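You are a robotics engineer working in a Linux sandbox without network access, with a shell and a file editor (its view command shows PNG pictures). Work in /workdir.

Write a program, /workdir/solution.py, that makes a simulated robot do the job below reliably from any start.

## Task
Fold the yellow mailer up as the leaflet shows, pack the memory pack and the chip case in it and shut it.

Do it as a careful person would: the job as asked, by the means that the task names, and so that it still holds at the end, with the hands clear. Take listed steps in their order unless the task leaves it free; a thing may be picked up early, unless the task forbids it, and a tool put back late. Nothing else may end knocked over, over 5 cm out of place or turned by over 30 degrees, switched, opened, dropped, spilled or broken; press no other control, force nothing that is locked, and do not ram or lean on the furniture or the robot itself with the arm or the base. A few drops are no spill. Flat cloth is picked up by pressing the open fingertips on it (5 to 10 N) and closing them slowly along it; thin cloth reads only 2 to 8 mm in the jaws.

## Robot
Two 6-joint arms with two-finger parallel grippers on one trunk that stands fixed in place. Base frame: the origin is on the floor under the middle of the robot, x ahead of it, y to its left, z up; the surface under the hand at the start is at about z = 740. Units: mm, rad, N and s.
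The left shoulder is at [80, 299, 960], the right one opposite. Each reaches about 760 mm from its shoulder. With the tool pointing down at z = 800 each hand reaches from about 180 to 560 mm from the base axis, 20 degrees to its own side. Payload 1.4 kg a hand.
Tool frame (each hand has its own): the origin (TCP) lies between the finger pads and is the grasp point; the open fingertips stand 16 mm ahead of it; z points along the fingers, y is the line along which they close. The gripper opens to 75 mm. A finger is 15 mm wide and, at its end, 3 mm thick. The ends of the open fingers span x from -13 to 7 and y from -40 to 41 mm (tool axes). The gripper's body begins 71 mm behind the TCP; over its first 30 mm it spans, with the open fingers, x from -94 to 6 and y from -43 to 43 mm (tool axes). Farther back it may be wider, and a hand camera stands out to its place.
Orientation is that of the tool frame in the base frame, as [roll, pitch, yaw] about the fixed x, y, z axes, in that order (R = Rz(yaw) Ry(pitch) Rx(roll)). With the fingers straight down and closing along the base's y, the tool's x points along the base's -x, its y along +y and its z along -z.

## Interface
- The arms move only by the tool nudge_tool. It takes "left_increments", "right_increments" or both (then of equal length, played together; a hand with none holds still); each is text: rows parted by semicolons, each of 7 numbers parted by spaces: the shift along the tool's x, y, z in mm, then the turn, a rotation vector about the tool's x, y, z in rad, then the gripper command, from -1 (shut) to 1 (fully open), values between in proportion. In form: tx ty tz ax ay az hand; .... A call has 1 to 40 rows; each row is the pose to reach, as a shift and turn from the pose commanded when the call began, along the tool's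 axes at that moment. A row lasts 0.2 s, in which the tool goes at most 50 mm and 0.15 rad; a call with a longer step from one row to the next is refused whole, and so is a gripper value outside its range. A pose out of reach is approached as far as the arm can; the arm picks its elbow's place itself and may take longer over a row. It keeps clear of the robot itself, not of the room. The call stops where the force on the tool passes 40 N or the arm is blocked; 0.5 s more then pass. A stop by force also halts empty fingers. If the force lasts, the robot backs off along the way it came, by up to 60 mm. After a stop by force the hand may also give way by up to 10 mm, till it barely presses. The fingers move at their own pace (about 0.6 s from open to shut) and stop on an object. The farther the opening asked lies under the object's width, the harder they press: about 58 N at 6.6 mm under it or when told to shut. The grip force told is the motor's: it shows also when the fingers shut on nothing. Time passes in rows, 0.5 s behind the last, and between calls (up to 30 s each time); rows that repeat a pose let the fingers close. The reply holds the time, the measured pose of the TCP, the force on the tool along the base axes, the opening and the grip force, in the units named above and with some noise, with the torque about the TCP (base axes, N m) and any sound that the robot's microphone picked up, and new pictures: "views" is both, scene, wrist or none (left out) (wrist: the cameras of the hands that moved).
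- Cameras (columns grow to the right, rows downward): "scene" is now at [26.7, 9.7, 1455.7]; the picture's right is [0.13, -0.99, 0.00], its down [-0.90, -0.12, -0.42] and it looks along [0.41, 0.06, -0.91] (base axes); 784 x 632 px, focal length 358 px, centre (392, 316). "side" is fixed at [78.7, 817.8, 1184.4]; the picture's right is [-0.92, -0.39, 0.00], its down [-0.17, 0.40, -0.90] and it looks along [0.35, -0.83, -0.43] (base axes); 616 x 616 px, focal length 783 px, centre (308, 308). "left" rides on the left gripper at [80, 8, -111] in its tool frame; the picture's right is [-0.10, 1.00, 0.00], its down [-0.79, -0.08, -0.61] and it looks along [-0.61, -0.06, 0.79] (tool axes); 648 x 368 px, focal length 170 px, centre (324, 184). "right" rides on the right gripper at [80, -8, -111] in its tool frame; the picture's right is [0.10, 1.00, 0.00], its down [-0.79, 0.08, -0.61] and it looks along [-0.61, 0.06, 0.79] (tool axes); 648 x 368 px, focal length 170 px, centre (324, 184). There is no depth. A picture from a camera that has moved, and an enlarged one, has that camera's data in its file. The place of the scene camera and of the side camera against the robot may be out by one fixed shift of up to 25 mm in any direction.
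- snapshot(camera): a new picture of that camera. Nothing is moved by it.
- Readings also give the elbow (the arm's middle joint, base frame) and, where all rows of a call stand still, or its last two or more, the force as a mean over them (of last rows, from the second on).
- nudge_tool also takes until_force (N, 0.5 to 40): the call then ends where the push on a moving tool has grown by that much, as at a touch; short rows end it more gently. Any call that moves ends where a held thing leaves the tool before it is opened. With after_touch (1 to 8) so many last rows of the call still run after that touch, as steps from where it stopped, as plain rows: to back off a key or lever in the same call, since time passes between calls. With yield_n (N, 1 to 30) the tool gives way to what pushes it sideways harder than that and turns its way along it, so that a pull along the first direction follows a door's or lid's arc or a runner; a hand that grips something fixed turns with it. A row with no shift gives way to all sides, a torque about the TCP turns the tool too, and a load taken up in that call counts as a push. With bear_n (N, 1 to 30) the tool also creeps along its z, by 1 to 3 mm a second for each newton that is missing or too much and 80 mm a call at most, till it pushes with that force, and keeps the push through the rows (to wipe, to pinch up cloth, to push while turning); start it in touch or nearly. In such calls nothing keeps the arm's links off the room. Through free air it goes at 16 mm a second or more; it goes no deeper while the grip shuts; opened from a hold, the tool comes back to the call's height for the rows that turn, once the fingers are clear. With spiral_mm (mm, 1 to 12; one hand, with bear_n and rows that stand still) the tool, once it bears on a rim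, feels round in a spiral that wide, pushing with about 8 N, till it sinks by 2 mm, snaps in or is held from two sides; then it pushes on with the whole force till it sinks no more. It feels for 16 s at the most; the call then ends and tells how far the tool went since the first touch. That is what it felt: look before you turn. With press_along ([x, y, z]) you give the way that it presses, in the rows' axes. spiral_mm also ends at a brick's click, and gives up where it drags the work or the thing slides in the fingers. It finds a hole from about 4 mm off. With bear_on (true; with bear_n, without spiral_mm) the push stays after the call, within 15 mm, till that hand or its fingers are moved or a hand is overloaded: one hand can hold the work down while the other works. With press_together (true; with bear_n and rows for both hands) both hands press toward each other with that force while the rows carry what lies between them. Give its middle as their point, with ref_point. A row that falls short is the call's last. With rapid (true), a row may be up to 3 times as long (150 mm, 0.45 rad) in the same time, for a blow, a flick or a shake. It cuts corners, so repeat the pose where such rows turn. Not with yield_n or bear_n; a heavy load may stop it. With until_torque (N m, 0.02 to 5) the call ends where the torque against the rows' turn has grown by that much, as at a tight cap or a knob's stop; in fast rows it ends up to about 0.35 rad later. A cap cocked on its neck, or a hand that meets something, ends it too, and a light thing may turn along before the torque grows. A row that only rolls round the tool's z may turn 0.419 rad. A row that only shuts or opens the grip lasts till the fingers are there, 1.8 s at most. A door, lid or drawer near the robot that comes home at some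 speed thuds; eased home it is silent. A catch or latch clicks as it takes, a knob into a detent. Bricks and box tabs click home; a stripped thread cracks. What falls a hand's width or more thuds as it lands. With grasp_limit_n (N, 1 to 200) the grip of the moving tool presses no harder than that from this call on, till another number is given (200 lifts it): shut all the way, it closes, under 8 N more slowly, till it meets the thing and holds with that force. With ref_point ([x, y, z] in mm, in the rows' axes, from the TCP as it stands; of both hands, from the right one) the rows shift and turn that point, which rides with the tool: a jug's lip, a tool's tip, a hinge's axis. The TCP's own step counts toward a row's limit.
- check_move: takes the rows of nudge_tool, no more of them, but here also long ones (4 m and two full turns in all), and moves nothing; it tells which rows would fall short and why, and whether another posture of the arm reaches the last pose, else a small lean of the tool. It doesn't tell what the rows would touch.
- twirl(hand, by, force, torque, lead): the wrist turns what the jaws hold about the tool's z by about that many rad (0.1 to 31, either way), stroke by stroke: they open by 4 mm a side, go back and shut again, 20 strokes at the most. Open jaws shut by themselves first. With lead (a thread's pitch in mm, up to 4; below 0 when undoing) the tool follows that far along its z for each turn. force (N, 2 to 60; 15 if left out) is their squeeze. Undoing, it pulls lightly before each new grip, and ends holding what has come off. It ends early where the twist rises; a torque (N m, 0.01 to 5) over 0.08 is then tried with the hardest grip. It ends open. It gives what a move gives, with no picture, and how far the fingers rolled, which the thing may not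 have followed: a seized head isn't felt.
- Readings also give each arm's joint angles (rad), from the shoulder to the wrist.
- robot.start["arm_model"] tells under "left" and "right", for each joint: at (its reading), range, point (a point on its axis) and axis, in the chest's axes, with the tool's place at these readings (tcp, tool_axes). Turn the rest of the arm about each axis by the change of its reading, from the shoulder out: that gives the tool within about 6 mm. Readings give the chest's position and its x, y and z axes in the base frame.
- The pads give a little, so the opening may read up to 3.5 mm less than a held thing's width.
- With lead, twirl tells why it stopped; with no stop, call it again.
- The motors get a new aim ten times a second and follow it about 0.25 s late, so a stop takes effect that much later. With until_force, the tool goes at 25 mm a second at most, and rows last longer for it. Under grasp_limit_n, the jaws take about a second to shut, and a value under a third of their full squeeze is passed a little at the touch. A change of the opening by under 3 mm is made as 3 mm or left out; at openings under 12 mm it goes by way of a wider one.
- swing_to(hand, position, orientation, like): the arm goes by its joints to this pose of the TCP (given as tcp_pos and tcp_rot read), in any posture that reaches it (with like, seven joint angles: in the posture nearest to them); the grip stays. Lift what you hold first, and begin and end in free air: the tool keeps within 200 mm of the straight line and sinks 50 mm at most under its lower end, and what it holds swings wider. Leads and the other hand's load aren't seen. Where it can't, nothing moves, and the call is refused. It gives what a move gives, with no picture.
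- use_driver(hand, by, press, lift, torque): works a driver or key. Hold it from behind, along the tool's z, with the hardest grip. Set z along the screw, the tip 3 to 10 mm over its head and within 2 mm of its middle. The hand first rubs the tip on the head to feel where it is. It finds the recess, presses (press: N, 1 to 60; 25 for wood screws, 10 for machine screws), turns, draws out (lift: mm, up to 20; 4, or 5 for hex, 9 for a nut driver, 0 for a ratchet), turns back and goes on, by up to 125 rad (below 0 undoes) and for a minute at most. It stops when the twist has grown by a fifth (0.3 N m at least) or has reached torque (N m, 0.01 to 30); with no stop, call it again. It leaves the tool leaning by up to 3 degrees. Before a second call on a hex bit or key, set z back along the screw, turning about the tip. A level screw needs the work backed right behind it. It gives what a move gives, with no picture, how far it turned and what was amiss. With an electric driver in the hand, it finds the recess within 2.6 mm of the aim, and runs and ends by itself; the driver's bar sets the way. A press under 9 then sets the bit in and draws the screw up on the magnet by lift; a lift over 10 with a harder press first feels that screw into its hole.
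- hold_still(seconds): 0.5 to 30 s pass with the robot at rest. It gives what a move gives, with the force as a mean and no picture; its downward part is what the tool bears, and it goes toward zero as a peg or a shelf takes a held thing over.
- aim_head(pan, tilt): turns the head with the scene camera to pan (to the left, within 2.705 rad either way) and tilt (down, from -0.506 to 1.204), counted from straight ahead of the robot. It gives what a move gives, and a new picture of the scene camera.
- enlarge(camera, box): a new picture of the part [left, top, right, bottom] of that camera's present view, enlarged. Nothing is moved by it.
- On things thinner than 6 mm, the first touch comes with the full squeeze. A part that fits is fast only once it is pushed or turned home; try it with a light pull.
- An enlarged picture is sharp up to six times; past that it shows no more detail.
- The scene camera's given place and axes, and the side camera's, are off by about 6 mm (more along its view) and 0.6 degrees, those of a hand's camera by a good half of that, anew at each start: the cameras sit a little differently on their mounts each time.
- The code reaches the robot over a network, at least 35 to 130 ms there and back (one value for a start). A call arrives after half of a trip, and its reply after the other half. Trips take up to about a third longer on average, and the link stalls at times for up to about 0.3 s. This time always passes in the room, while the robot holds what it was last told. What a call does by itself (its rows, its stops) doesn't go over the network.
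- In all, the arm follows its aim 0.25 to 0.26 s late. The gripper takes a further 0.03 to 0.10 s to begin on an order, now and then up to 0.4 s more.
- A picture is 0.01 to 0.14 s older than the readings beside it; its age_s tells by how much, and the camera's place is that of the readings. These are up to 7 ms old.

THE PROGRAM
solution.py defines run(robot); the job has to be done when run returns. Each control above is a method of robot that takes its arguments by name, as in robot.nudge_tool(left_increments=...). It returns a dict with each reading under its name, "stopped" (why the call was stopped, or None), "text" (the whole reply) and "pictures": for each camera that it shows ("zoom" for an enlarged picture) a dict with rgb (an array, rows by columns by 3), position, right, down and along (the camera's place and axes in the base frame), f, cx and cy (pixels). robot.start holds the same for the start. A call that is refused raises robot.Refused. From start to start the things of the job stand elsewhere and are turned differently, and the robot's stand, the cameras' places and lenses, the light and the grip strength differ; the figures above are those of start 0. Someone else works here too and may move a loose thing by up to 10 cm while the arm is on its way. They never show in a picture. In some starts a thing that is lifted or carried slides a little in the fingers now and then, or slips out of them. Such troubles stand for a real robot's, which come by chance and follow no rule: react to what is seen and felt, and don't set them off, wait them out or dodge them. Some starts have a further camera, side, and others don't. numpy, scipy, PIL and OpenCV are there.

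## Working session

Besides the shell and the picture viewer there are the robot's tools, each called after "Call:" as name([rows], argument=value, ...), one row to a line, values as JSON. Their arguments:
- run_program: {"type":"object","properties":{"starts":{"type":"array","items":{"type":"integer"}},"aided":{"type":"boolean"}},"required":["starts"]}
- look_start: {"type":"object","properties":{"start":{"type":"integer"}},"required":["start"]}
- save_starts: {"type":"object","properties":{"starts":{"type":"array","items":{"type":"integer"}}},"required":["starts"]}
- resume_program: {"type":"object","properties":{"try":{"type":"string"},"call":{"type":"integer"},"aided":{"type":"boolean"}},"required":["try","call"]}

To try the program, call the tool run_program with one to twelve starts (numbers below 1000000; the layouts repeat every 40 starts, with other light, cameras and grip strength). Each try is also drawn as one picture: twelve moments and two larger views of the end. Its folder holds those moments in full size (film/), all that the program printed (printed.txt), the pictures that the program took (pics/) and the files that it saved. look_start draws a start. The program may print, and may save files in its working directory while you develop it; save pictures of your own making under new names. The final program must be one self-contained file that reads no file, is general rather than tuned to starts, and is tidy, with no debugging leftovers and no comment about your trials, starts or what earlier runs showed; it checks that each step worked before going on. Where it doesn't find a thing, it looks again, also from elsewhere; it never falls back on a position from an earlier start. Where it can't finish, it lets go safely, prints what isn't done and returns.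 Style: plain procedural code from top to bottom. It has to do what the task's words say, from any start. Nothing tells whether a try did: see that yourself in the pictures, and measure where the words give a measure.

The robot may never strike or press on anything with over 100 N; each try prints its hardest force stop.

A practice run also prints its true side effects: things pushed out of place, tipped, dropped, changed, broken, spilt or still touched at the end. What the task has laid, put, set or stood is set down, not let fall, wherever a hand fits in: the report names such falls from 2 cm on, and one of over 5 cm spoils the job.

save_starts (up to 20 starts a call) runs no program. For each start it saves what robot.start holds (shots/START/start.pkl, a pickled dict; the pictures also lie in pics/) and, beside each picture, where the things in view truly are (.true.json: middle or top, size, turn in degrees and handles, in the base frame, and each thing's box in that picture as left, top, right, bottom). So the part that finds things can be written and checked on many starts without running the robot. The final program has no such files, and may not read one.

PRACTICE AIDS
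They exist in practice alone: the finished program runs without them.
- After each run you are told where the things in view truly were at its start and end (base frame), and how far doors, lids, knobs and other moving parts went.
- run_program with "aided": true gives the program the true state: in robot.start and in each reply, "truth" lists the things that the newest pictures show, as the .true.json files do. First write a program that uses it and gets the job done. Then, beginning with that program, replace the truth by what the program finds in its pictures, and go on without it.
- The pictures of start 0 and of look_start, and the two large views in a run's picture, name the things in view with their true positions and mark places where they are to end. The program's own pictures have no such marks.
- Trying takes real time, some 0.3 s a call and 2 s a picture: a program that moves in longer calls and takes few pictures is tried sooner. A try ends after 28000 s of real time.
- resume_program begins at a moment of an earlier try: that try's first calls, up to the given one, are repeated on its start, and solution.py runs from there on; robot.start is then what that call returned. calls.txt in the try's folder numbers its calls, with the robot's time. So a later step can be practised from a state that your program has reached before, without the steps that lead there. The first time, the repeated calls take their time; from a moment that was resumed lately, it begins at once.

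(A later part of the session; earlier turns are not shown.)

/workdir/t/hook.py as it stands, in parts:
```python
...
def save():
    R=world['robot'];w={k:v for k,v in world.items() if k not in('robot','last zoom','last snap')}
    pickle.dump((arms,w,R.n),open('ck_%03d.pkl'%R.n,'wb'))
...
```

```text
truly, parts that move: yellow mailer left front ear turns from 90 (shut) to 0 (open) degrees: -0 at the start, -19.9 to 157.2 on the way, 89.4 at the end; yellow mailer left inner wall turns from 90 (shut) to 0 (open) degrees: -0 at the start, -0.1 to 111 on the way, 85.2 at the end; yellow mailer left wall top turns from 90 (shut) to 0 (open) degrees: -0 at the start, -0 to 95.1 on the way, 94.1 at the end; yellow mailer left outer wall turns from 90 (shut) to 0 (open) degrees: -0 at the start, -0.1 to 90.5 on the way, 89.6 at the end; yellow mailer front wall turns from 90 (shut) to 0 (open) degrees: 0 at the start, -4.8 to 145.6 on the way, 89.3 at the end; yellow mailer right front ear turns from 90 (shut) to 0 (open) degrees: -0 at the start, -19.9 to 155 on the way, 89.4 at the end; yellow mailer left back ear turns from 90 (shut) to 0 (open) degrees: 0 at the start, -34.9 to 161.2 on the way, 89.5 at the end; yellow mailer right inner wall turns from 90 (shut) to 0 (open) degrees: -0 at the start, -0 to 110.2 on the way, 86 at the end
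The mailer is folded, packed and shut.

start 251: the program ran to its end; ended at 1050 s after 481 calls; force stops 0; side effects: none; picture: runs/134_start251/film.png
truly, at the start (base frame, mm): yellow mailer middle [406.0, 34.0, 741.0], turned -41.0 degrees; memory pack middle [431.0, 364.0, 748.0], turned 36.0 degrees; yellow mailer inside top [409.0, 37.0, 743.0], turned -41.0 degrees; chip case middle [380.0, -243.0, 748.0], turned -17.0 degrees; yellow mailer front wall middle [354.0, -27.0, 741.0], turned to 0.0 degrees (shut 90.0, open 0.0); yellow mailer right front ear middle [437.0, -98.0, 741.0], turned to -0.0 degrees (shut 90.0, open 0.0); yellow mailer left front ear middle [271.0, 46.0, 741.0], turned to -0.0 degrees (shut 90.0, open 0.0); yellow mailer right outer wall middle [497.0, -44.0, 741.0], turned to -0.0 degrees (shut 90.0, open 0.0); yellow mailer right wall top middle [522.0, -66.0, 741.0], turned to -0.0 degrees (shut 90.0, open 0.0); yellow mailer left outer wall middle [315.0, 113.0, 741.0], turned to -0.0 degrees (shut 90.0, open 0.0); yellow mailer right inner wall middle [546.0, -87.0, 741.0], turned to -0.0 degrees (shut 90.0, open 0.0); yellow mailer left wall top middle [290.0, 135.0, 741.0], turned to -0.0 degrees (shut 90.0, open 0.0); yellow mailer back wall middle [459.0, 96.0, 741.0], turned to -0.0 degrees (shut 90.0, open 0.0); yellow mailer right back ear middle [541.0, 23.0, 741.0], turned to 0.0 degrees (shut 90.0, open 0.0); yellow mailer left inner wall middle [266.0, 156.0, 741.0], turned to -0.0 degrees (shut 90.0, open 0.0); yellow mailer left back ear middle [375.0, 166.0, 741.0], turned to 0.0 degrees (shut 90.0, open 0.0)
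truly, at the end (base frame, mm): yellow mailer middle [387.0, 8.0, 741.0], turned -91.0 degrees; memory pack middle [395.0, 6.0, 751.0], turned -91.0 degrees; yellow mailer inside top [391.0, 8.0, 743.0], turned -91.0 degrees; chip case middle [392.0, 8.0, 767.0], turned 0.0 degrees; yellow mailer left wall top middle [388.0, 96.0, 800.0], turned to 93.9 degrees (shut 90.0, open 0.0); yellow mailer left front ear middle [359.0, 96.0, 770.0], turned to 89.4 degrees (shut 90.0, open 0.0); yellow mailer right wall top middle [386.0, -80.0, 800.0], turned to 92.5 degrees (shut 90.0, open 0.0); yellow mailer left outer wall middle [388.0, 99.0, 771.0], turned to 89.5 degrees (shut 90.0, open 0.0); yellow mailer right front ear middle [357.0, -79.0, 770.0], turned to 89.4 degrees (shut 90.0, open 0.0); yellow mailer left inner wall middle [388.0, 92.0, 771.0], turned to 85.4 degrees (shut 90.0, open 0.0); yellow mailer left lid wing middle [389.0, 88.0, 777.0], turned to 89.0 degrees (shut 90.0, open 0.0); yellow mailer right outer wall middle [386.0, -83.0, 771.0], turned to 89.5 degrees (shut 90.0, open 0.0); yellow mailer right inner wall middle [386.0, -76.0, 772.0], turned to 86.8 degrees (shut 90.0, open 0.0); yellow mailer right lid wing middle [388.0, -72.0, 777.0], turned to 89.4 degrees (shut 90.0, open 0.0); yellow mailer left back ear middle [417.0, 95.0, 769.0], turned to 89.5 degrees (shut 90.0, open 0.0); yellow mailer right back ear middle [415.0, -80.0, 769.0], turned to 89.5 degrees (shut 90.0, open 0.0)
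truly, parts that move: yellow mailer front wall turns from 90 (shut) to 0 (open) degrees: 0 at the start, -4.5 to 146.4 on the way, 89.3 at the end; yellow mailer right front ear turns from 90 (shut) to 0 (open) degrees: -0 at the start, -21.8 to 156.7 on the way, 89.4 at the end; yellow mailer left front ear turns from 90 (shut) to 0 (open) degrees: -0 at the start, -21.8 to 158.8 on the way, 89.4 at the end; yellow mailer right outer wall turns from 90 (shut) to 0 (open) degrees: -0 at the start, -0.1 to 90.4 on the way, 89.5 at the end; yellow mailer right wall top turns from 90 (shut) to 0 (open) degrees: -0 at the start, -0 to 93.2 on the way, 92.5 at the end; yellow mailer left outer wall turns from 90 (shut) to 0 (open) degrees: -0 at the start, -0.1 to 90.5 on the way, 89.5 at the end; yellow mailer right inner wall turns from 90 (shut) to 0 (open) degrees: -0 at the start, -0 to 110.8 on the way, 86.8 at the end; yellow mailer left wall top turns from 90 (shut) to 0 (open) degrees: -0 at the start, -0 to 94.7 on the way, 93.9 at the end
The mailer is folded, packed and shut.
```

```bash
cd /workdir
cat > t/ends.py <<'E'
from PIL import Image,ImageDraw
import glob,sys
ds=sorted(glob.glob(sys.argv[1]));W=Image.new('RGB',(4*392,3*316))
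for i,d in enumerate(ds):
    im=Image.open(sorted(glob.glob(d+'/pics/*zoom.png'))[-1]).convert('RGB').crop((170,190,610,545)).resize((392,316))
    ImageDraw.Draw(im).text((4,4),d[-3:],fill=(255,0,0));W.paste(im,((i%4)*392,(i//4)*316))
W.save('/tmp/ends.png')
E
python3 t/ends.py 'runs/134_*'; sed -n 1,90p runs/134_start244/calls.txt | awk '{printf "%s ", $0; if (NR%4==0) print ""}' | cut -c1-260; sed -n '/^def plan_drag/,/^def start_walls/p' src/f_steps.py | head -120
```

```text
1 3.3 s nudge_tool 2 4.2 s swing_to 3 4.9 s swing_to 4 6.1 s aim_head 
5 6.5 s enlarge 6 9.7 s nudge_tool 7 10.7 s hold_still 8 10.8 s snapshot 
9 11.4 s snapshot 10 14.9 s nudge_tool 11 16.0 s hold_still 12 16.1 s snapshot 
13 16.6 s snapshot 14 20.1 s nudge_tool 15 21.1 s hold_still 16 21.2 s snapshot 
17 21.8 s snapshot 18 25.9 s nudge_tool 19 27.0 s hold_still 20 27.1 s snapshot 
21 27.6 s snapshot 22 33.6 s nudge_tool 23 33.7 s enlarge 24 40.5 s enlarge 
25 41.7 s swing_to 26 42.5 s swing_to 27 42.6 s enlarge 28 46.5 s nudge_tool 
29 47.7 s nudge_tool 30 47.8 s snapshot 31 49.2 s nudge_tool 32 50.2 s nudge_tool 
33 51.2 s nudge_tool 34 52.2 s nudge_tool 35 53.6 s nudge_tool 36 57.1 s nudge_tool 
37 58.5 s nudge_tool 38 62.6 s nudge_tool 39 63.6 s nudge_tool 40 64.6 s nudge_tool 
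41 65.8 s nudge_tool 42 67.2 s nudge_tool 43 68.2 s nudge_tool 44 69.8 s nudge_tool 
45 71.7 s nudge_tool 46 74.5 s nudge_tool 47 74.6 s enlarge 48 81.2 s enlarge 
49 81.7 s enlarge 50 82.9 s swing_to 51 83.7 s swing_to 52 87.8 s nudge_tool 
53 89.2 s nudge_tool 54 91.7 s nudge_tool 55 95.8 s nudge_tool 56 96.8 s nudge_tool 
57 97.9 s nudge_tool 58 98.9 s nudge_tool 59 100.9 s nudge_tool 60 104.2 s nudge_tool 
61 104.4 s enlarge 62 111.6 s swing_to 63 112.4 s swing_to 64 116.4 s nudge_tool 
65 117.8 s nudge_tool 66 120.5 s nudge_tool 67 122.6 s nudge_tool 68 123.6 s nudge_tool 
69 124.6 s nudge_tool 70 128.9 s nudge_tool 71 131.1 s nudge_tool 72 135.6 s nudge_tool 
73 138.0 s nudge_tool 74 138.1 s enlarge 75 144.6 s enlarge 76 151.4 s swing_to 
77 152.2 s swing_to 78 155.6 s nudge_tool 79 157.0 s nudge_tool 80 159.5 s nudge_tool 
81 164.2 s nudge_tool 82 165.2 s nudge_tool 83 166.3 s nudge_tool 84 167.5 s nudge_tool 
85 169.3 s nudge_tool 86 173.0 s nudge_tool 87 173.1 s enlarge 88 179.2 s swing_to 
89 180.1 s swing_to 90 183.6 s nudge_tool 
def plan_drag(target):
    """How far toward a pose one stroke takes the blank, and the spot to press for each hand that takes part."""
    start = world["box"]
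    spots = BLANK_SPOTS if max(world["folds"]["front"], world["folds"]["back"]) < 12 else FLAP_SPOTS
    for share in (1, 0.7, 0.5, 0.35, 0.2):
        goal = blend(start, target, share)
        if share < 1:
            goal[0, 3] -= max(0, carry(goal, BLANK_POINTS)[:, 0].max() - FAR_LIMIT)
        if close(start, goal, 170, 46) and (chosen := drag_spots(goal, spots)):
            return goal, chosen
    # What both hands cannot reach, the nearer one pulls in by a spot near its middle.
    hand, way = "left" if start[1, 3] > 0 else "right", target[:3, 3] - start[:3, 3]
    goal = pose(way * min(0.7, 110 / np.linalg.norm(way))) @ start
    usable = [spot for spot, _ in usable_spots(hand, goal, spots)]
    if not usable:
        raise Trouble("the mailer lies out of reach")
    leading = BLANK_MIDDLE + 40 * unit(way) @ start[:3, :3]
    return goal, {hand: min(usable, key=lambda spot: np.linalg.norm(spot - leading))}


def drag(target):
    """Press the blank with the fingers and slide it toward a pose, as far as one stroke goes."""
    goal, chosen = plan_drag(target)
    ways, press = {}, np.r_[-12 * UP, 0, 0, 0]
    for hand, spot in chosen.items():
        track = [carry(blend(world["box"], goal, t), spot) for t in (0, 0.1, 0.55, 1)]
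        ways[hand] = [Stance(drag_pose(hand, track[0]), press, 0)]
        for a, b in zip(track, track[1:]):
            pull = 7 * (b - a) / (np.linalg.norm(b - a) + 0.1)
            ways[hand].append(Stance(drag_pose(hand, b), press + np.r_[pull, 0, 0, 0], 0))
    swing({hand: moved(hand, way[0], (0, 0, 70))[0] for hand, way in ways.items()})
    move({hand: moved(hand, way[0], (0, 0, 14)) for hand, way in ways.items()})
    move({hand: moved(hand, way[0], (0, 0, 0)) + way[:1] for hand, way in ways.items()}, 30)
    for hand, way in ways.items():
        to_felt_height = pose((tip(hand) - way[0].pose)[2, 3] * UP)
        ways[hand] = [step._replace(pose=to_felt_height @ step.pose) for step in way]
    move({hand: way[1:] for hand, way in ways.items()}, 50)
    follow({hand: way[-1:] * 3 for hand, way in ways.items()})
    world["box"] = goal
    relax(*ways)
    move({hand: moved(hand, aim(hand), (0, 0, 0), (0, 0, 70)) for hand in ways})
    rest(*ways)


def front_pinch(hand, jaws, force=0):
    angle = world["folds"]["front"]
    axes = spin(np.radians(90 - angle) * U) @ leaning(50, 0, 0)
    return stance(hand, 44 * U + FRONT_CREASE + 45 * ray(-V, angle), axes, -force * UP, jaws)


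def hold_front(hand):
    """Take the mailer by its front wall, slide it to where it is folded and hold it down there."""
    approach(hand, drawn_back(front_pinch(hand, 36), 42), (115, 0, 40), (0, 0, 0))
    settle(hand)
    go(hand, [front_pinch(hand, 36)], 60)
    grip(hand, 0)
    if arms[hand]["gap"] < 0.5:
        raise Trouble("the front wall was missed")
    world["box"] = WORK
    follow({hand: [front_pinch(hand, 0, 0.5)]})
    drop_trim(hand)


def let_go_front(hand):
    go(hand, [aim(hand)], 60)
    grip(hand, 26)
    go(hand, [drawn_back(aim(hand), 42)])
    leave(hand, (115, 0, 40))


def bring_back():
    """Put the mailer back where it is folded."""
    def room(hand):
        pinch = front_pinch(hand, 0)
        return min(ease(hand, step.pose) for step in moved(hand, drawn_back(pinch, 42), (0, 0, 0), (115, 0, 40)))

    if world["folds"]["back"] < 60:
        drag(WORK)
    else:
        hand = max(HANDS, key=room)
        hold_front(hand)
        let_go_front(hand)


# ---------------------------------------------------------------- front and back wall

def pin(hand, point, axes, force, *shifts):
    """Hold the card down on the table with shut fingers."""
    down = stance(hand, point, axes, -force * UP)
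    approach(hand, down, *shifts, (0, 0, 9))
    go(hand, moved(hand, down, (0, 0, 0)) + [down], 30)


def pin_flap(hand):
    pin(hand, [140, -12, 1.4], leaning(28, 0, -90), 18, (20, 0, 70))


def lift_floor():
    """With the back wall pinned, tip the floor up by a finger pad pressed against the front edge."""
    def pinning(*push):
        return stance("left", [-6, 94, 1.4], leaning(28, 45, -36), push)

    def pad(point, push):
        return stance("right", point + 24 * U - 1.4 * UP, leaning(5, -90, 0), push, jaws=60, finger=1)

    def edge(angle, inward, upward):
        push = -inward * (ray(-V, angle + min(4, angle / 3.75)) + 0.04 * U) + upward * ray(-V, angle + 90)
        return pad(BACK_CREASE + 161.8 * ray(-V, angle), push)

    down = dict(left=pinning(0, 0, -16), right=pad(-117 * V, -3 * UP))
    swing({hand: moved(hand, down[hand], (0, 0, 60))[0] for hand in HANDS})
    move({hand: moved(hand, down[hand], (0, 0, 9)) for hand in HANDS})
    move({hand: moved(hand, down[hand], (0, 0, 0)) + [down[hand]] for hand in HANDS}, 30)
    move(dict(left=[pinning(0, -4, -16)], right=[edge(0, 10, -3)]), 30)
    go("right", [edge(0, 10, 0), edge(5, 10, 0.8), edge(10, 10, 1.6), edge(15, 10, 2.2), edge(25, 10, 2.2),
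                 edge(35, 9, 2), edge(45, 8, 1.8)], 70)
    back = [edge(35, 5, 1), edge(25, 2, 0), edge(22, 0, 0)]
    move(dict(left=[down["left"]], right=back + moved("right", back[-1], (0, -15, 0))), 70)
```

View /tmp/ends.png

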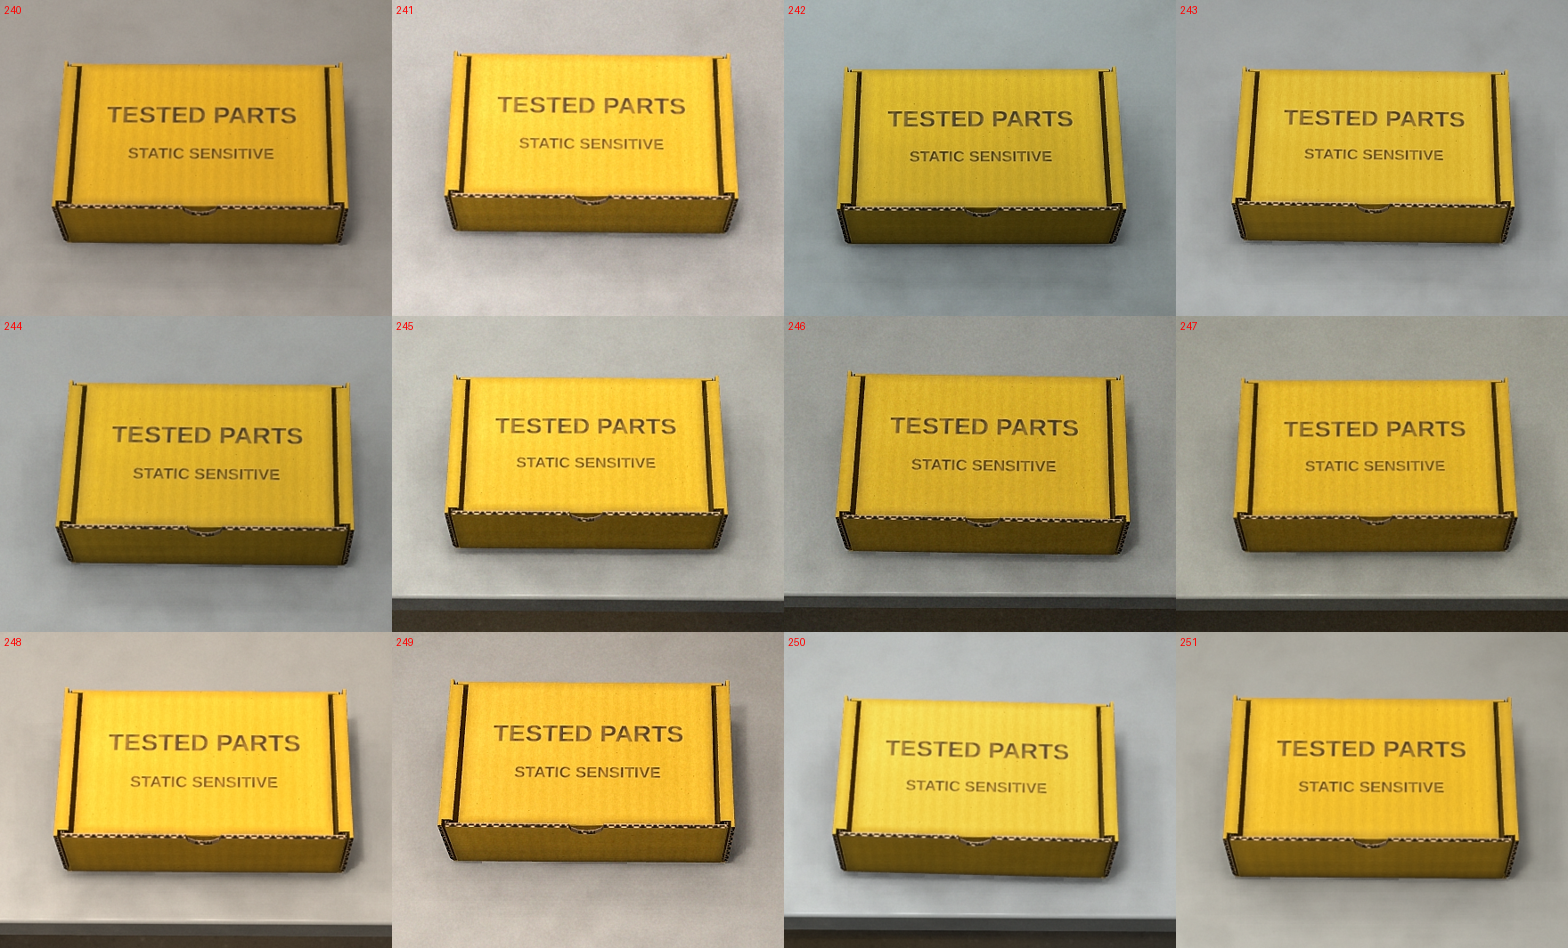

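View /workdir/runs/134_start244/film.png

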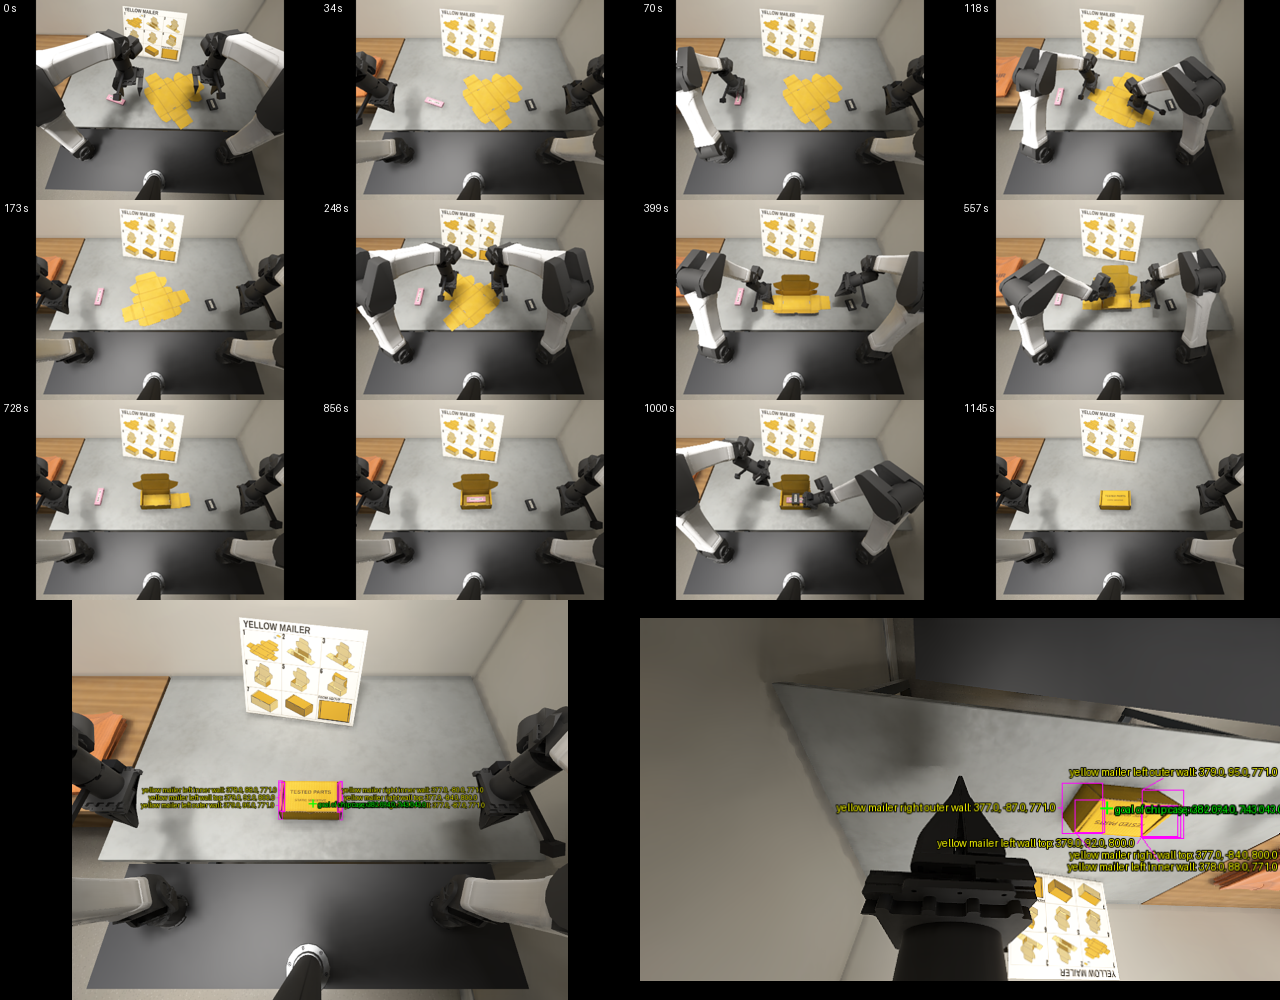

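Call:
run_program(starts=[252,253,254,255,257,258,259,233,235,237,238,239])

```text
start 252: the program ran to its end; ended at 1100 s after 489 calls; force stops 0; side effects: none; picture: runs/135_start252/film.png
truly, at the start (base frame, mm): yellow mailer middle [407.0, 9.0, 741.0], turned -60.0 degrees; memory pack middle [459.0, 304.0, 748.0], turned -25.0 degrees; yellow mailer inside top [410.0, 11.0, 743.0], turned -60.0 degrees; chip case middle [418.0, -345.0, 748.0], turned 40.0 degrees; yellow mailer front wall middle [337.0, -31.0, 741.0], turned to 0.0 degrees (shut 90.0, open 0.0); yellow mailer right front ear middle [393.0, -126.0, 741.0], turned to -0.0 degrees (shut 90.0, open 0.0); yellow mailer right outer wall middle [467.0, -95.0, 741.0], turned to -0.0 degrees (shut 90.0, open 0.0); yellow mailer left front ear middle [283.0, 65.0, 741.0], turned to -0.0 degrees (shut 90.0, open 0.0); yellow mailer right wall top middle [484.0, -124.0, 741.0], turned to -0.0 degrees (shut 90.0, open 0.0); yellow mailer left wall top middle [330.0, 142.0, 741.0], turned to -0.0 degrees (shut 90.0, open 0.0); yellow mailer left outer wall middle [347.0, 114.0, 741.0], turned to -0.0 degrees (shut 90.0, open 0.0); yellow mailer left inner wall middle [314.0, 170.0, 741.0], turned to -0.0 degrees (shut 90.0, open 0.0); yellow mailer right inner wall middle [500.0, -151.0, 741.0], turned to -0.0 degrees (shut 90.0, open 0.0); yellow mailer back wall middle [477.0, 50.0, 741.0], turned to -0.0 degrees (shut 90.0, open 0.0); yellow mailer right back ear middle [531.0, -46.0, 741.0], turned to 0.0 degrees (shut 90.0, open 0.0); yellow mailer left back ear middle [421.0, 144.0, 741.0], turned to 0.0 degrees (shut 90.0, open 0.0)
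truly, at the end (base frame, mm): yellow mailer middle [389.0, 9.0, 741.0], turned -91.0 degrees; memory pack middle [395.0, 5.0, 751.0], turned -92.0 degrees; yellow mailer inside top [393.0, 9.0, 743.0], turned -91.0 degrees; chip case middle [391.0, 7.0, 767.0], turned -1.0 degrees; yellow mailer right wall top middle [387.0, -78.0, 800.0], turned to 93.8 degrees (shut 90.0, open 0.0); yellow mailer right front ear middle [358.0, -78.0, 770.0], turned to 89.4 degrees (shut 90.0, open 0.0); yellow mailer left wall top middle [390.0, 97.0, 800.0], turned to 91.9 degrees (shut 90.0, open 0.0); yellow mailer left front ear middle [361.0, 97.0, 770.0], turned to 89.4 degrees (shut 90.0, open 0.0); yellow mailer right outer wall middle [387.0, -82.0, 771.0], turned to 89.5 degrees (shut 90.0, open 0.0); yellow mailer left outer wall middle [390.0, 100.0, 771.0], turned to 89.5 degrees (shut 90.0, open 0.0); yellow mailer right inner wall middle [387.0, -75.0, 771.0], turned to 85.5 degrees (shut 90.0, open 0.0); yellow mailer right lid wing middle [388.0, -71.0, 777.0], turned to 89.0 degrees (shut 90.0, open 0.0); yellow mailer left inner wall middle [390.0, 93.0, 772.0], turned to 87.4 degrees (shut 90.0, open 0.0); yellow mailer left lid wing middle [391.0, 89.0, 777.0], turned to 89.0 degrees (shut 90.0, open 0.0); yellow mailer right back ear middle [415.0, -79.0, 769.0], turned to 89.5 degrees (shut 90.0, open 0.0); yellow mailer left back ear middle [419.0, 96.0, 769.0], turned to 89.5 degrees (shut 90.0, open 0.0)
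truly, parts that move: yellow mailer front wall turns from 90 (shut) to 0 (open) degrees: 0 at the start, -5.2 to 146.2 on the way, 89.3 at the end; yellow mailer right front ear turns from 90 (shut) to 0 (open) degrees: -0 at the start, -21.5 to 153.1 on the way, 89.4 at the end; yellow mailer right outer wall turns from 90 (shut) to 0 (open) degrees: -0 at the start, -0.3 to 90.4 on the way, 89.5 at the end; yellow mailer left front ear turns from 90 (shut) to 0 (open) degrees: -0 at the start, -21.5 to 158.4 on the way, 89.4 at the end; yellow mailer right wall top turns from 90 (shut) to 0 (open) degrees: -0 at the start, -0.2 to 95.1 on the way, 93.8 at the end; yellow mailer left wall top turns from 90 (shut) to 0 (open) degrees: -0 at the start, -0 to 92.9 on the way, 91.9 at the end; yellow mailer left outer wall turns from 90 (shut) to 0 (open) degrees: -0 at the start, -0.1 to 90.5 on the way, 89.5 at the end; yellow mailer left inner wall turns from 90 (shut) to 0 (open) degrees: -0 at the start, -0 to 111.5 on the way, 87.4 at the end
The mailer is folded, packed and shut.

start 253: the program ran to its end; ended at 1132 s after 494 calls; force stops 0; side effects: none; picture: runs/135_start253/film.png
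truly, at the start (base frame, mm): yellow mailer middle [433.0, -126.0, 741.0], turned -94.0 degrees; memory pack middle [420.0, 244.0, 748.0], turned 52.0 degrees; yellow mailer inside top [437.0, -127.0, 743.0], turned -94.0 degrees; chip case middle [498.0, -434.0, 748.0], turned -22.0 degrees; yellow mailer left front ear middle [361.0, -11.0, 741.0], turned to -0.0 degrees (shut 90.0, open 0.0); yellow mailer left wall top middle [444.0, 27.0, 741.0], turned to -0.0 degrees (shut 90.0, open 0.0); yellow mailer left inner wall middle [446.0, 59.0, 741.0], turned to -0.0 degrees (shut 90.0, open 0.0); yellow mailer left outer wall middle [441.0, -6.0, 741.0], turned to -0.0 degrees (shut 90.0, open 0.0); yellow mailer front wall middle [352.0, -121.0, 741.0], turned to 0.0 degrees (shut 90.0, open 0.0); yellow mailer left back ear middle [520.0, -22.0, 741.0], turned to 0.0 degrees (shut 90.0, open 0.0); yellow mailer right front ear middle [345.0, -230.0, 741.0], turned to -0.0 degrees (shut 90.0, open 0.0); yellow mailer back wall middle [514.0, -132.0, 741.0], turned to -0.0 degrees (shut 90.0, open 0.0); yellow mailer right inner wall middle [419.0, -311.0, 741.0], turned to -0.0 degrees (shut 90.0, open 0.0); yellow mailer right outer wall middle [424.0, -246.0, 741.0], turned to -0.0 degrees (shut 90.0, open 0.0); yellow mailer right wall top middle [422.0, -279.0, 741.0], turned to -0.0 degrees (shut 90.0, open 0.0); yellow mailer left lid wing middle [600.0, -37.0, 741.0], turned to 0.0 degrees (shut 90.0, open 0.0)
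truly, at the end (base frame, mm): yellow mailer middle [390.0, 6.0, 741.0], turned -91.0 degrees; memory pack middle [398.0, 0.0, 751.0], turned -91.0 degrees; yellow mailer inside top [394.0, 6.0, 743.0], turned -91.0 degrees; chip case middle [396.0, 4.0, 767.0], turned 0.0 degrees; yellow mailer left wall top middle [391.0, 94.0, 800.0], turned to 94.1 degrees (shut 90.0, open 0.0); yellow mailer right wall top middle [389.0, -82.0, 800.0], turned to 92.4 degrees (shut 90.0, open 0.0); yellow mailer left front ear middle [362.0, 94.0, 770.0], turned to 89.4 degrees (shut 90.0, open 0.0); yellow mailer right front ear middle [360.0, -81.0, 770.0], turned to 89.4 degrees (shut 90.0, open 0.0); yellow mailer left outer wall middle [391.0, 97.0, 771.0], turned to 89.6 degrees (shut 90.0, open 0.0); yellow mailer right outer wall middle [389.0, -85.0, 771.0], turned to 89.5 degrees (shut 90.0, open 0.0); yellow mailer left inner wall middle [391.0, 90.0, 771.0], turned to 85.2 degrees (shut 90.0, open 0.0); yellow mailer left lid wing middle [392.0, 86.0, 777.0], turned to 89.0 degrees (shut 90.0, open 0.0); yellow mailer right inner wall middle [389.0, -78.0, 772.0], turned to 86.9 degrees (shut 90.0, open 0.0); yellow mailer right lid wing middle [390.0, -74.0, 777.0], turned to 89.0 degrees (shut 90.0, open 0.0); yellow mailer left back ear middle [420.0, 93.0, 769.0], turned to 89.5 degrees (shut 90.0, open 0.0); yellow mailer right back ear middle [417.0, -82.0, 769.0], turned to 89.5 degrees (shut 90.0, open 0.0)
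truly, parts that move: yellow mailer left front ear turns from 90 (shut) to 0 (open) degrees: -0 at the start, -23.3 to 157.1 on the way, 89.4 at the end; yellow mailer left wall top turns from 90 (shut) to 0 (open) degrees: -0 at the start, -0 to 94.9 on the way, 94.1 at the end; yellow mailer left inner wall turns from 90 (shut) to 0 (open) degrees: -0 at the start, -0 to 111 on the way, 85.2 at the end; yellow mailer left outer wall turns from 90 (shut) to 0 (open) degrees: -0 at the start, -0.1 to 90.5 on the way, 89.6 at the end; yellow mailer front wall turns from 90 (shut) to 0 (open) degrees: 0 at the start, -4.7 to 146.9 on the way, 89.3 at the end; yellow mailer left back ear turns from 90 (shut) to 0 (open) degrees: 0 at the start, -36.6 to 162.9 on the way, 89.5 at the end; yellow mailer right front ear turns from 90 (shut) to 0 (open) degrees: -0 at the start, -23.3 to 154.1 on the way, 89.4 at the end; yellow mailer back wall turns from 90 (shut) to 0 (open) degrees: -0 at the start, -0 to 150.9 on the way, 91.2 at the end
The mailer is folded, packed and shut.

start 254: the program ran to its end; ended at 1121 s after 494 calls; force stops 0; side effects: none; picture: runs/135_start254/film.png
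truly, at the start (base frame, mm): yellow mailer middle [349.0, 56.0, 741.0], turned -70.0 degrees; memory pack middle [398.0, 359.0, 748.0], turned 29.0 degrees; yellow mailer inside top [353.0, 58.0, 743.0], turned -70.0 degrees; chip case middle [363.0, -221.0, 748.0], turned -4.0 degrees; yellow mailer right front ear middle [312.0, -74.0, 741.0], turned to -0.0 degrees (shut 90.0, open 0.0); yellow mailer front wall middle [273.0, 29.0, 741.0], turned to 0.0 degrees (shut 90.0, open 0.0); yellow mailer left inner wall middle [285.0, 230.0, 741.0], turned to -0.0 degrees (shut 90.0, open 0.0); yellow mailer left wall top middle [296.0, 200.0, 741.0], turned to -0.0 degrees (shut 90.0, open 0.0); yellow mailer right outer wall middle [390.0, -57.0, 741.0], turned to -0.0 degrees (shut 90.0, open 0.0); yellow mailer left outer wall middle [307.0, 170.0, 741.0], turned to -0.0 degrees (shut 90.0, open 0.0); yellow mailer right wall top middle [402.0, -88.0, 741.0], turned to -0.0 degrees (shut 90.0, open 0.0); yellow mailer left back ear middle [386.0, 187.0, 741.0], turned to 0.0 degrees (shut 90.0, open 0.0); yellow mailer right inner wall middle [413.0, -118.0, 741.0], turned to -0.0 degrees (shut 90.0, open 0.0); yellow mailer left front ear middle [236.0, 132.0, 741.0], turned to -0.0 degrees (shut 90.0, open 0.0); yellow mailer left lid wing middle [465.0, 207.0, 741.0], turned to 0.0 degrees (shut 90.0, open 0.0); yellow mailer right back ear middle [461.0, -19.0, 741.0], turned to 0.0 degrees (shut 90.0, open 0.0)
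truly, at the end (base frame, mm): yellow mailer middle [382.0, 3.0, 741.0], turned -91.0 degrees; memory pack middle [390.0, -1.0, 751.0], turned -93.0 degrees; yellow mailer inside top [386.0, 3.0, 743.0], turned -91.0 degrees; chip case middle [389.0, 5.0, 767.0], turned -1.0 degrees; yellow mailer left wall top middle [384.0, 90.0, 800.0], turned to 92.3 degrees (shut 90.0, open 0.0); yellow mailer right wall top middle [380.0, -85.0, 800.0], turned to 91.9 degrees (shut 90.0, open 0.0); yellow mailer left front ear middle [354.0, 91.0, 770.0], turned to 89.4 degrees (shut 90.0, open 0.0); yellow mailer right front ear middle [351.0, -84.0, 770.0], turned to 89.4 degrees (shut 90.0, open 0.0); yellow mailer left outer wall middle [384.0, 94.0, 771.0], turned to 89.5 degrees (shut 90.0, open 0.0); yellow mailer right outer wall middle [380.0, -88.0, 771.0], turned to 89.5 degrees (shut 90.0, open 0.0); yellow mailer left inner wall middle [384.0, 87.0, 772.0], turned to 87.0 degrees (shut 90.0, open 0.0); yellow mailer right inner wall middle [380.0, -81.0, 772.0], turned to 87.4 degrees (shut 90.0, open 0.0); yellow mailer left lid wing middle [385.0, 82.0, 777.0], turned to 89.0 degrees (shut 90.0, open 0.0); yellow mailer right lid wing middle [382.0, -77.0, 777.0], turned to 89.0 degrees (shut 90.0, open 0.0); yellow mailer right back ear middle [409.0, -86.0, 769.0], turned to 89.5 degrees (shut 90.0, open 0.0); yellow mailer left back ear middle [412.0, 90.0, 769.0], turned to 89.5 degrees (shut 90.0, open 0.0)
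truly, parts that move: yellow mailer right front ear turns from 90 (shut) to 0 (open) degrees: -0 at the start, -22.5 to 153.4 on the way, 89.4 at the end; yellow mailer front wall turns from 90 (shut) to 0 (open) degrees: 0 at the start, -4.4 to 146.6 on the way, 89.3 at the end; yellow mailer left inner wall turns from 90 (shut) to 0 (open) degrees: -0 at the start, -0 to 111.6 on the way, 87 at the end; yellow mailer left wall top turns from 90 (shut) to 0 (open) degrees: -0 at the start, -0 to 93.5 on the way, 92.3 at the end; yellow mailer right outer wall turns from 90 (shut) to 0 (open) degrees: -0 at the start, -0.1 to 90.4 on the way, 89.5 at the end; yellow mailer left outer wall turns from 90 (shut) to 0 (open) degrees: -0 at the start, -0.1 to 90.5 on the way, 89.5 at the end; yellow mailer right wall top turns from 90 (shut) to 0 (open) degrees: -0 at the start, -0.2 to 92.8 on the way, 91.9 at the end; yellow mailer left back ear turns from 90 (shut) to 0 (open) degrees: 0 at the start, -33.5 to 160.1 on the way, 89.5 at the end
The mailer is folded, packed and shut.

start 255: the program ran to its end; ended at 1109 s after 475 calls; force stops 0; side effects: none; picture: runs/135_start255/film.png
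truly, at the start (base frame, mm): yellow mailer middle [303.0, -55.0, 741.0], turned -108.0 degrees; memory pack middle [362.0, 272.0, 748.0], turned -43.0 degrees; yellow mailer inside top [307.0, -56.0, 743.0], turned -108.0 degrees; chip case middle [440.0, -395.0, 748.0], turned 1.0 degrees; yellow mailer left front ear middle [263.0, 74.0, 741.0], turned to -0.0 degrees (shut 90.0, open 0.0); yellow mailer left outer wall middle [342.0, 59.0, 741.0], turned to -0.0 degrees (shut 90.0, open 0.0); yellow mailer front wall middle [227.0, -30.0, 741.0], turned to 0.0 degrees (shut 90.0, open 0.0); yellow mailer left wall top middle [352.0, 90.0, 741.0], turned to -0.0 degrees (shut 90.0, open 0.0); yellow mailer left inner wall middle [362.0, 121.0, 741.0], turned to -0.0 degrees (shut 90.0, open 0.0); yellow mailer left back ear middle [414.0, 24.0, 741.0], turned to 0.0 degrees (shut 90.0, open 0.0); yellow mailer back wall middle [380.0, -81.0, 741.0], turned to -0.0 degrees (shut 90.0, open 0.0); yellow mailer right front ear middle [193.0, -134.0, 741.0], turned to -0.0 degrees (shut 90.0, open 0.0); yellow mailer right outer wall middle [265.0, -169.0, 741.0], turned to -0.0 degrees (shut 90.0, open 0.0); yellow mailer left lid wing middle [488.0, -10.0, 741.0], turned to 0.0 degrees (shut 90.0, open 0.0); yellow mailer lid middle [456.0, -106.0, 741.0], turned to -0.0 degrees (shut 90.0, open 0.0); yellow mailer right back ear middle [344.0, -185.0, 741.0], turned to 0.0 degrees (shut 90.0, open 0.0)
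truly, at the end (base frame, mm): yellow mailer middle [386.0, 5.0, 741.0], turned -91.0 degrees; memory pack middle [395.0, 5.0, 751.0], turned -90.0 degrees; yellow mailer inside top [390.0, 5.0, 743.0], turned -91.0 degrees; chip case middle [393.0, 4.0, 767.0], turned 0.0 degrees; yellow mailer left wall top middle [387.0, 93.0, 800.0], turned to 90.8 degrees (shut 90.0, open 0.0); yellow mailer left front ear middle [358.0, 93.0, 770.0], turned to 89.4 degrees (shut 90.0, open 0.0); yellow mailer left outer wall middle [387.0, 96.0, 771.0], turned to 89.5 degrees (shut 90.0, open 0.0); yellow mailer right wall top middle [386.0, -82.0, 800.0], turned to 93.3 degrees (shut 90.0, open 0.0); yellow mailer right front ear middle [356.0, -82.0, 770.0], turned to 89.4 degrees (shut 90.0, open 0.0); yellow mailer left inner wall middle [387.0, 89.0, 772.0], turned to 88.5 degrees (shut 90.0, open 0.0); yellow mailer left lid wing middle [388.0, 84.0, 777.0], turned to 91.4 degrees (shut 90.0, open 0.0); yellow mailer right outer wall middle [386.0, -86.0, 771.0], turned to 89.5 degrees (shut 90.0, open 0.0); yellow mailer left back ear middle [416.0, 93.0, 769.0], turned to 89.5 degrees (shut 90.0, open 0.0); yellow mailer right inner wall middle [386.0, -79.0, 771.0], turned to 86.0 degrees (shut 90.0, open 0.0); yellow mailer right lid wing middle [387.0, -75.0, 777.0], turned to 89.0 degrees (shut 90.0, open 0.0); yellow mailer right back ear middle [414.0, -83.0, 769.0], turned to 89.5 degrees (shut 90.0, open 0.0)
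truly, parts that move: yellow mailer left front ear turns from 90 (shut) to 0 (open) degrees: -0 at the start, -24.3 to 157.5 on the way, 89.4 at the end; yellow mailer left outer wall turns from 90 (shut) to 0 (open) degrees: -0 at the start, -0.1 to 90.5 on the way, 89.5 at the end; yellow mailer front wall turns from 90 (shut) to 0 (open) degrees: 0 at the start, -4.7 to 147.3 on the way, 89.2 at the end; yellow mailer left wall top turns from 90 (shut) to 0 (open) degrees: -0 at the start, -0.2 to 91.7 on the way, 90.8 at the end; yellow mailer left inner wall turns from 90 (shut) to 0 (open) degrees: -0 at the start, -0 to 111.4 on the way, 88.5 at the end; yellow mailer left back ear turns from 90 (shut) to 0 (open) degrees: 0 at the start, -34.3 to 161.7 on the way, 89.5 at the end; yellow mailer back wall turns from 90 (shut) to 0 (open) degrees: -0 at the start, -0 to 150.2 on the way, 91.2 at the end; yellow mailer right front ear turns from 90 (shut) to 0 (open) degrees: -0 at the start, -24.3 to 153.1 on the way, 89.4 at the end
The mailer is folded, packed and shut.

start 257: the program ran to its end; ended at 1071 s after 462 calls; force stops 0; side effects: none; picture: runs/135_start257/film.png
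truly, at the start (base frame, mm): yellow mailer middle [456.0, -45.0, 741.0], turned -84.0 degrees; memory pack middle [561.0, 355.0, 748.0], turned 13.0 degrees; yellow mailer inside top [460.0, -45.0, 743.0], turned -84.0 degrees; chip case middle [529.0, -325.0, 748.0], turned 18.0 degrees; yellow mailer left front ear middle [365.0, 56.0, 741.0], turned to -0.0 degrees (shut 90.0, open 0.0); yellow mailer left inner wall middle [437.0, 139.0, 741.0], turned to -0.0 degrees (shut 90.0, open 0.0); yellow mailer left wall top middle [440.0, 107.0, 741.0], turned to -0.0 degrees (shut 90.0, open 0.0); yellow mailer left outer wall middle [443.0, 75.0, 741.0], turned to -0.0 degrees (shut 90.0, open 0.0); yellow mailer front wall middle [376.0, -54.0, 741.0], turned to 0.0 degrees (shut 90.0, open 0.0); yellow mailer left back ear middle [524.0, 73.0, 741.0], turned to 0.0 degrees (shut 90.0, open 0.0); yellow mailer back wall middle [537.0, -37.0, 741.0], turned to -0.0 degrees (shut 90.0, open 0.0); yellow mailer left lid wing middle [605.0, 72.0, 741.0], turned to 0.0 degrees (shut 90.0, open 0.0); yellow mailer right front ear middle [388.0, -163.0, 741.0], turned to -0.0 degrees (shut 90.0, open 0.0); yellow mailer right inner wall middle [475.0, -229.0, 741.0], turned to -0.0 degrees (shut 90.0, open 0.0); yellow mailer right wall top middle [472.0, -198.0, 741.0], turned to -0.0 degrees (shut 90.0, open 0.0); yellow mailer right outer wall middle [469.0, -165.0, 741.0], turned to -0.0 degrees (shut 90.0, open 0.0)
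truly, at the end (base frame, mm): yellow mailer middle [391.0, 5.0, 741.0], turned -90.0 degrees; memory pack middle [401.0, 9.0, 751.0], turned -91.0 degrees; yellow mailer inside top [395.0, 5.0, 743.0], turned -90.0 degrees; chip case middle [399.0, 4.0, 767.0], turned 0.0 degrees; yellow mailer left wall top middle [391.0, 92.0, 800.0], turned to 94.0 degrees (shut 90.0, open 0.0); yellow mailer right wall top middle [390.0, -83.0, 800.0], turned to 92.8 degrees (shut 90.0, open 0.0); yellow mailer left front ear middle [361.0, 92.0, 770.0], turned to 89.4 degrees (shut 90.0, open 0.0); yellow mailer right front ear middle [361.0, -83.0, 770.0], turned to 89.4 degrees (shut 90.0, open 0.0); yellow mailer left outer wall middle [391.0, 96.0, 771.0], turned to 89.5 degrees (shut 90.0, open 0.0); yellow mailer right outer wall middle [390.0, -86.0, 771.0], turned to 89.5 degrees (shut 90.0, open 0.0); yellow mailer left inner wall middle [391.0, 88.0, 771.0], turned to 85.3 degrees (shut 90.0, open 0.0); yellow mailer left lid wing middle [392.0, 84.0, 777.0], turned to 89.0 degrees (shut 90.0, open 0.0); yellow mailer right inner wall middle [390.0, -79.0, 771.0], turned to 86.5 degrees (shut 90.0, open 0.0); yellow mailer right lid wing middle [392.0, -75.0, 777.0], turned to 89.9 degrees (shut 90.0, open 0.0); yellow mailer left back ear middle [419.0, 92.0, 769.0], turned to 89.5 degrees (shut 90.0, open 0.0); yellow mailer right back ear middle [419.0, -83.0, 769.0], turned to 89.5 degrees (shut 90.0, open 0.0)
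truly, parts that move: yellow mailer left front ear turns from 90 (shut) to 0 (open) degrees: -0 at the start, -21.1 to 158.2 on the way, 89.4 at the end; yellow mailer left inner wall turns from 90 (shut) to 0 (open) degrees: -0 at the start, -0 to 111.2 on the way, 85.3 at the end; yellow mailer left wall top turns from 90 (shut) to 0 (open) degrees: -0 at the start, -0 to 94.9 on the way, 94 at the end; yellow mailer left outer wall turns from 90 (shut) to 0 (open) degrees: -0 at the start, -0.1 to 90.5 on the way, 89.5 at the end; yellow mailer front wall turns from 90 (shut) to 0 (open) degrees: 0 at the start, -4 to 146.1 on the way, 89.3 at the end; yellow mailer left back ear turns from 90 (shut) to 0 (open) degrees: 0 at the start, -36.7 to 162 on the way, 89.5 at the end; yellow mailer back wall turns from 90 (shut) to 0 (open) degrees: -0 at the start, -0.1 to 150.8 on the way, 91.2 at the end; yellow mailer left lid wing turns from 90 (shut) to 0 (open) degrees: 0 at the start, -5.2 to 148.3 on the way, 89 at the end
The mailer is folded, packed and shut.

start 258: the program ran to its end; ended at 1044 s after 472 calls; force stops 0; side effects: none; picture: runs/135_start258/film.png
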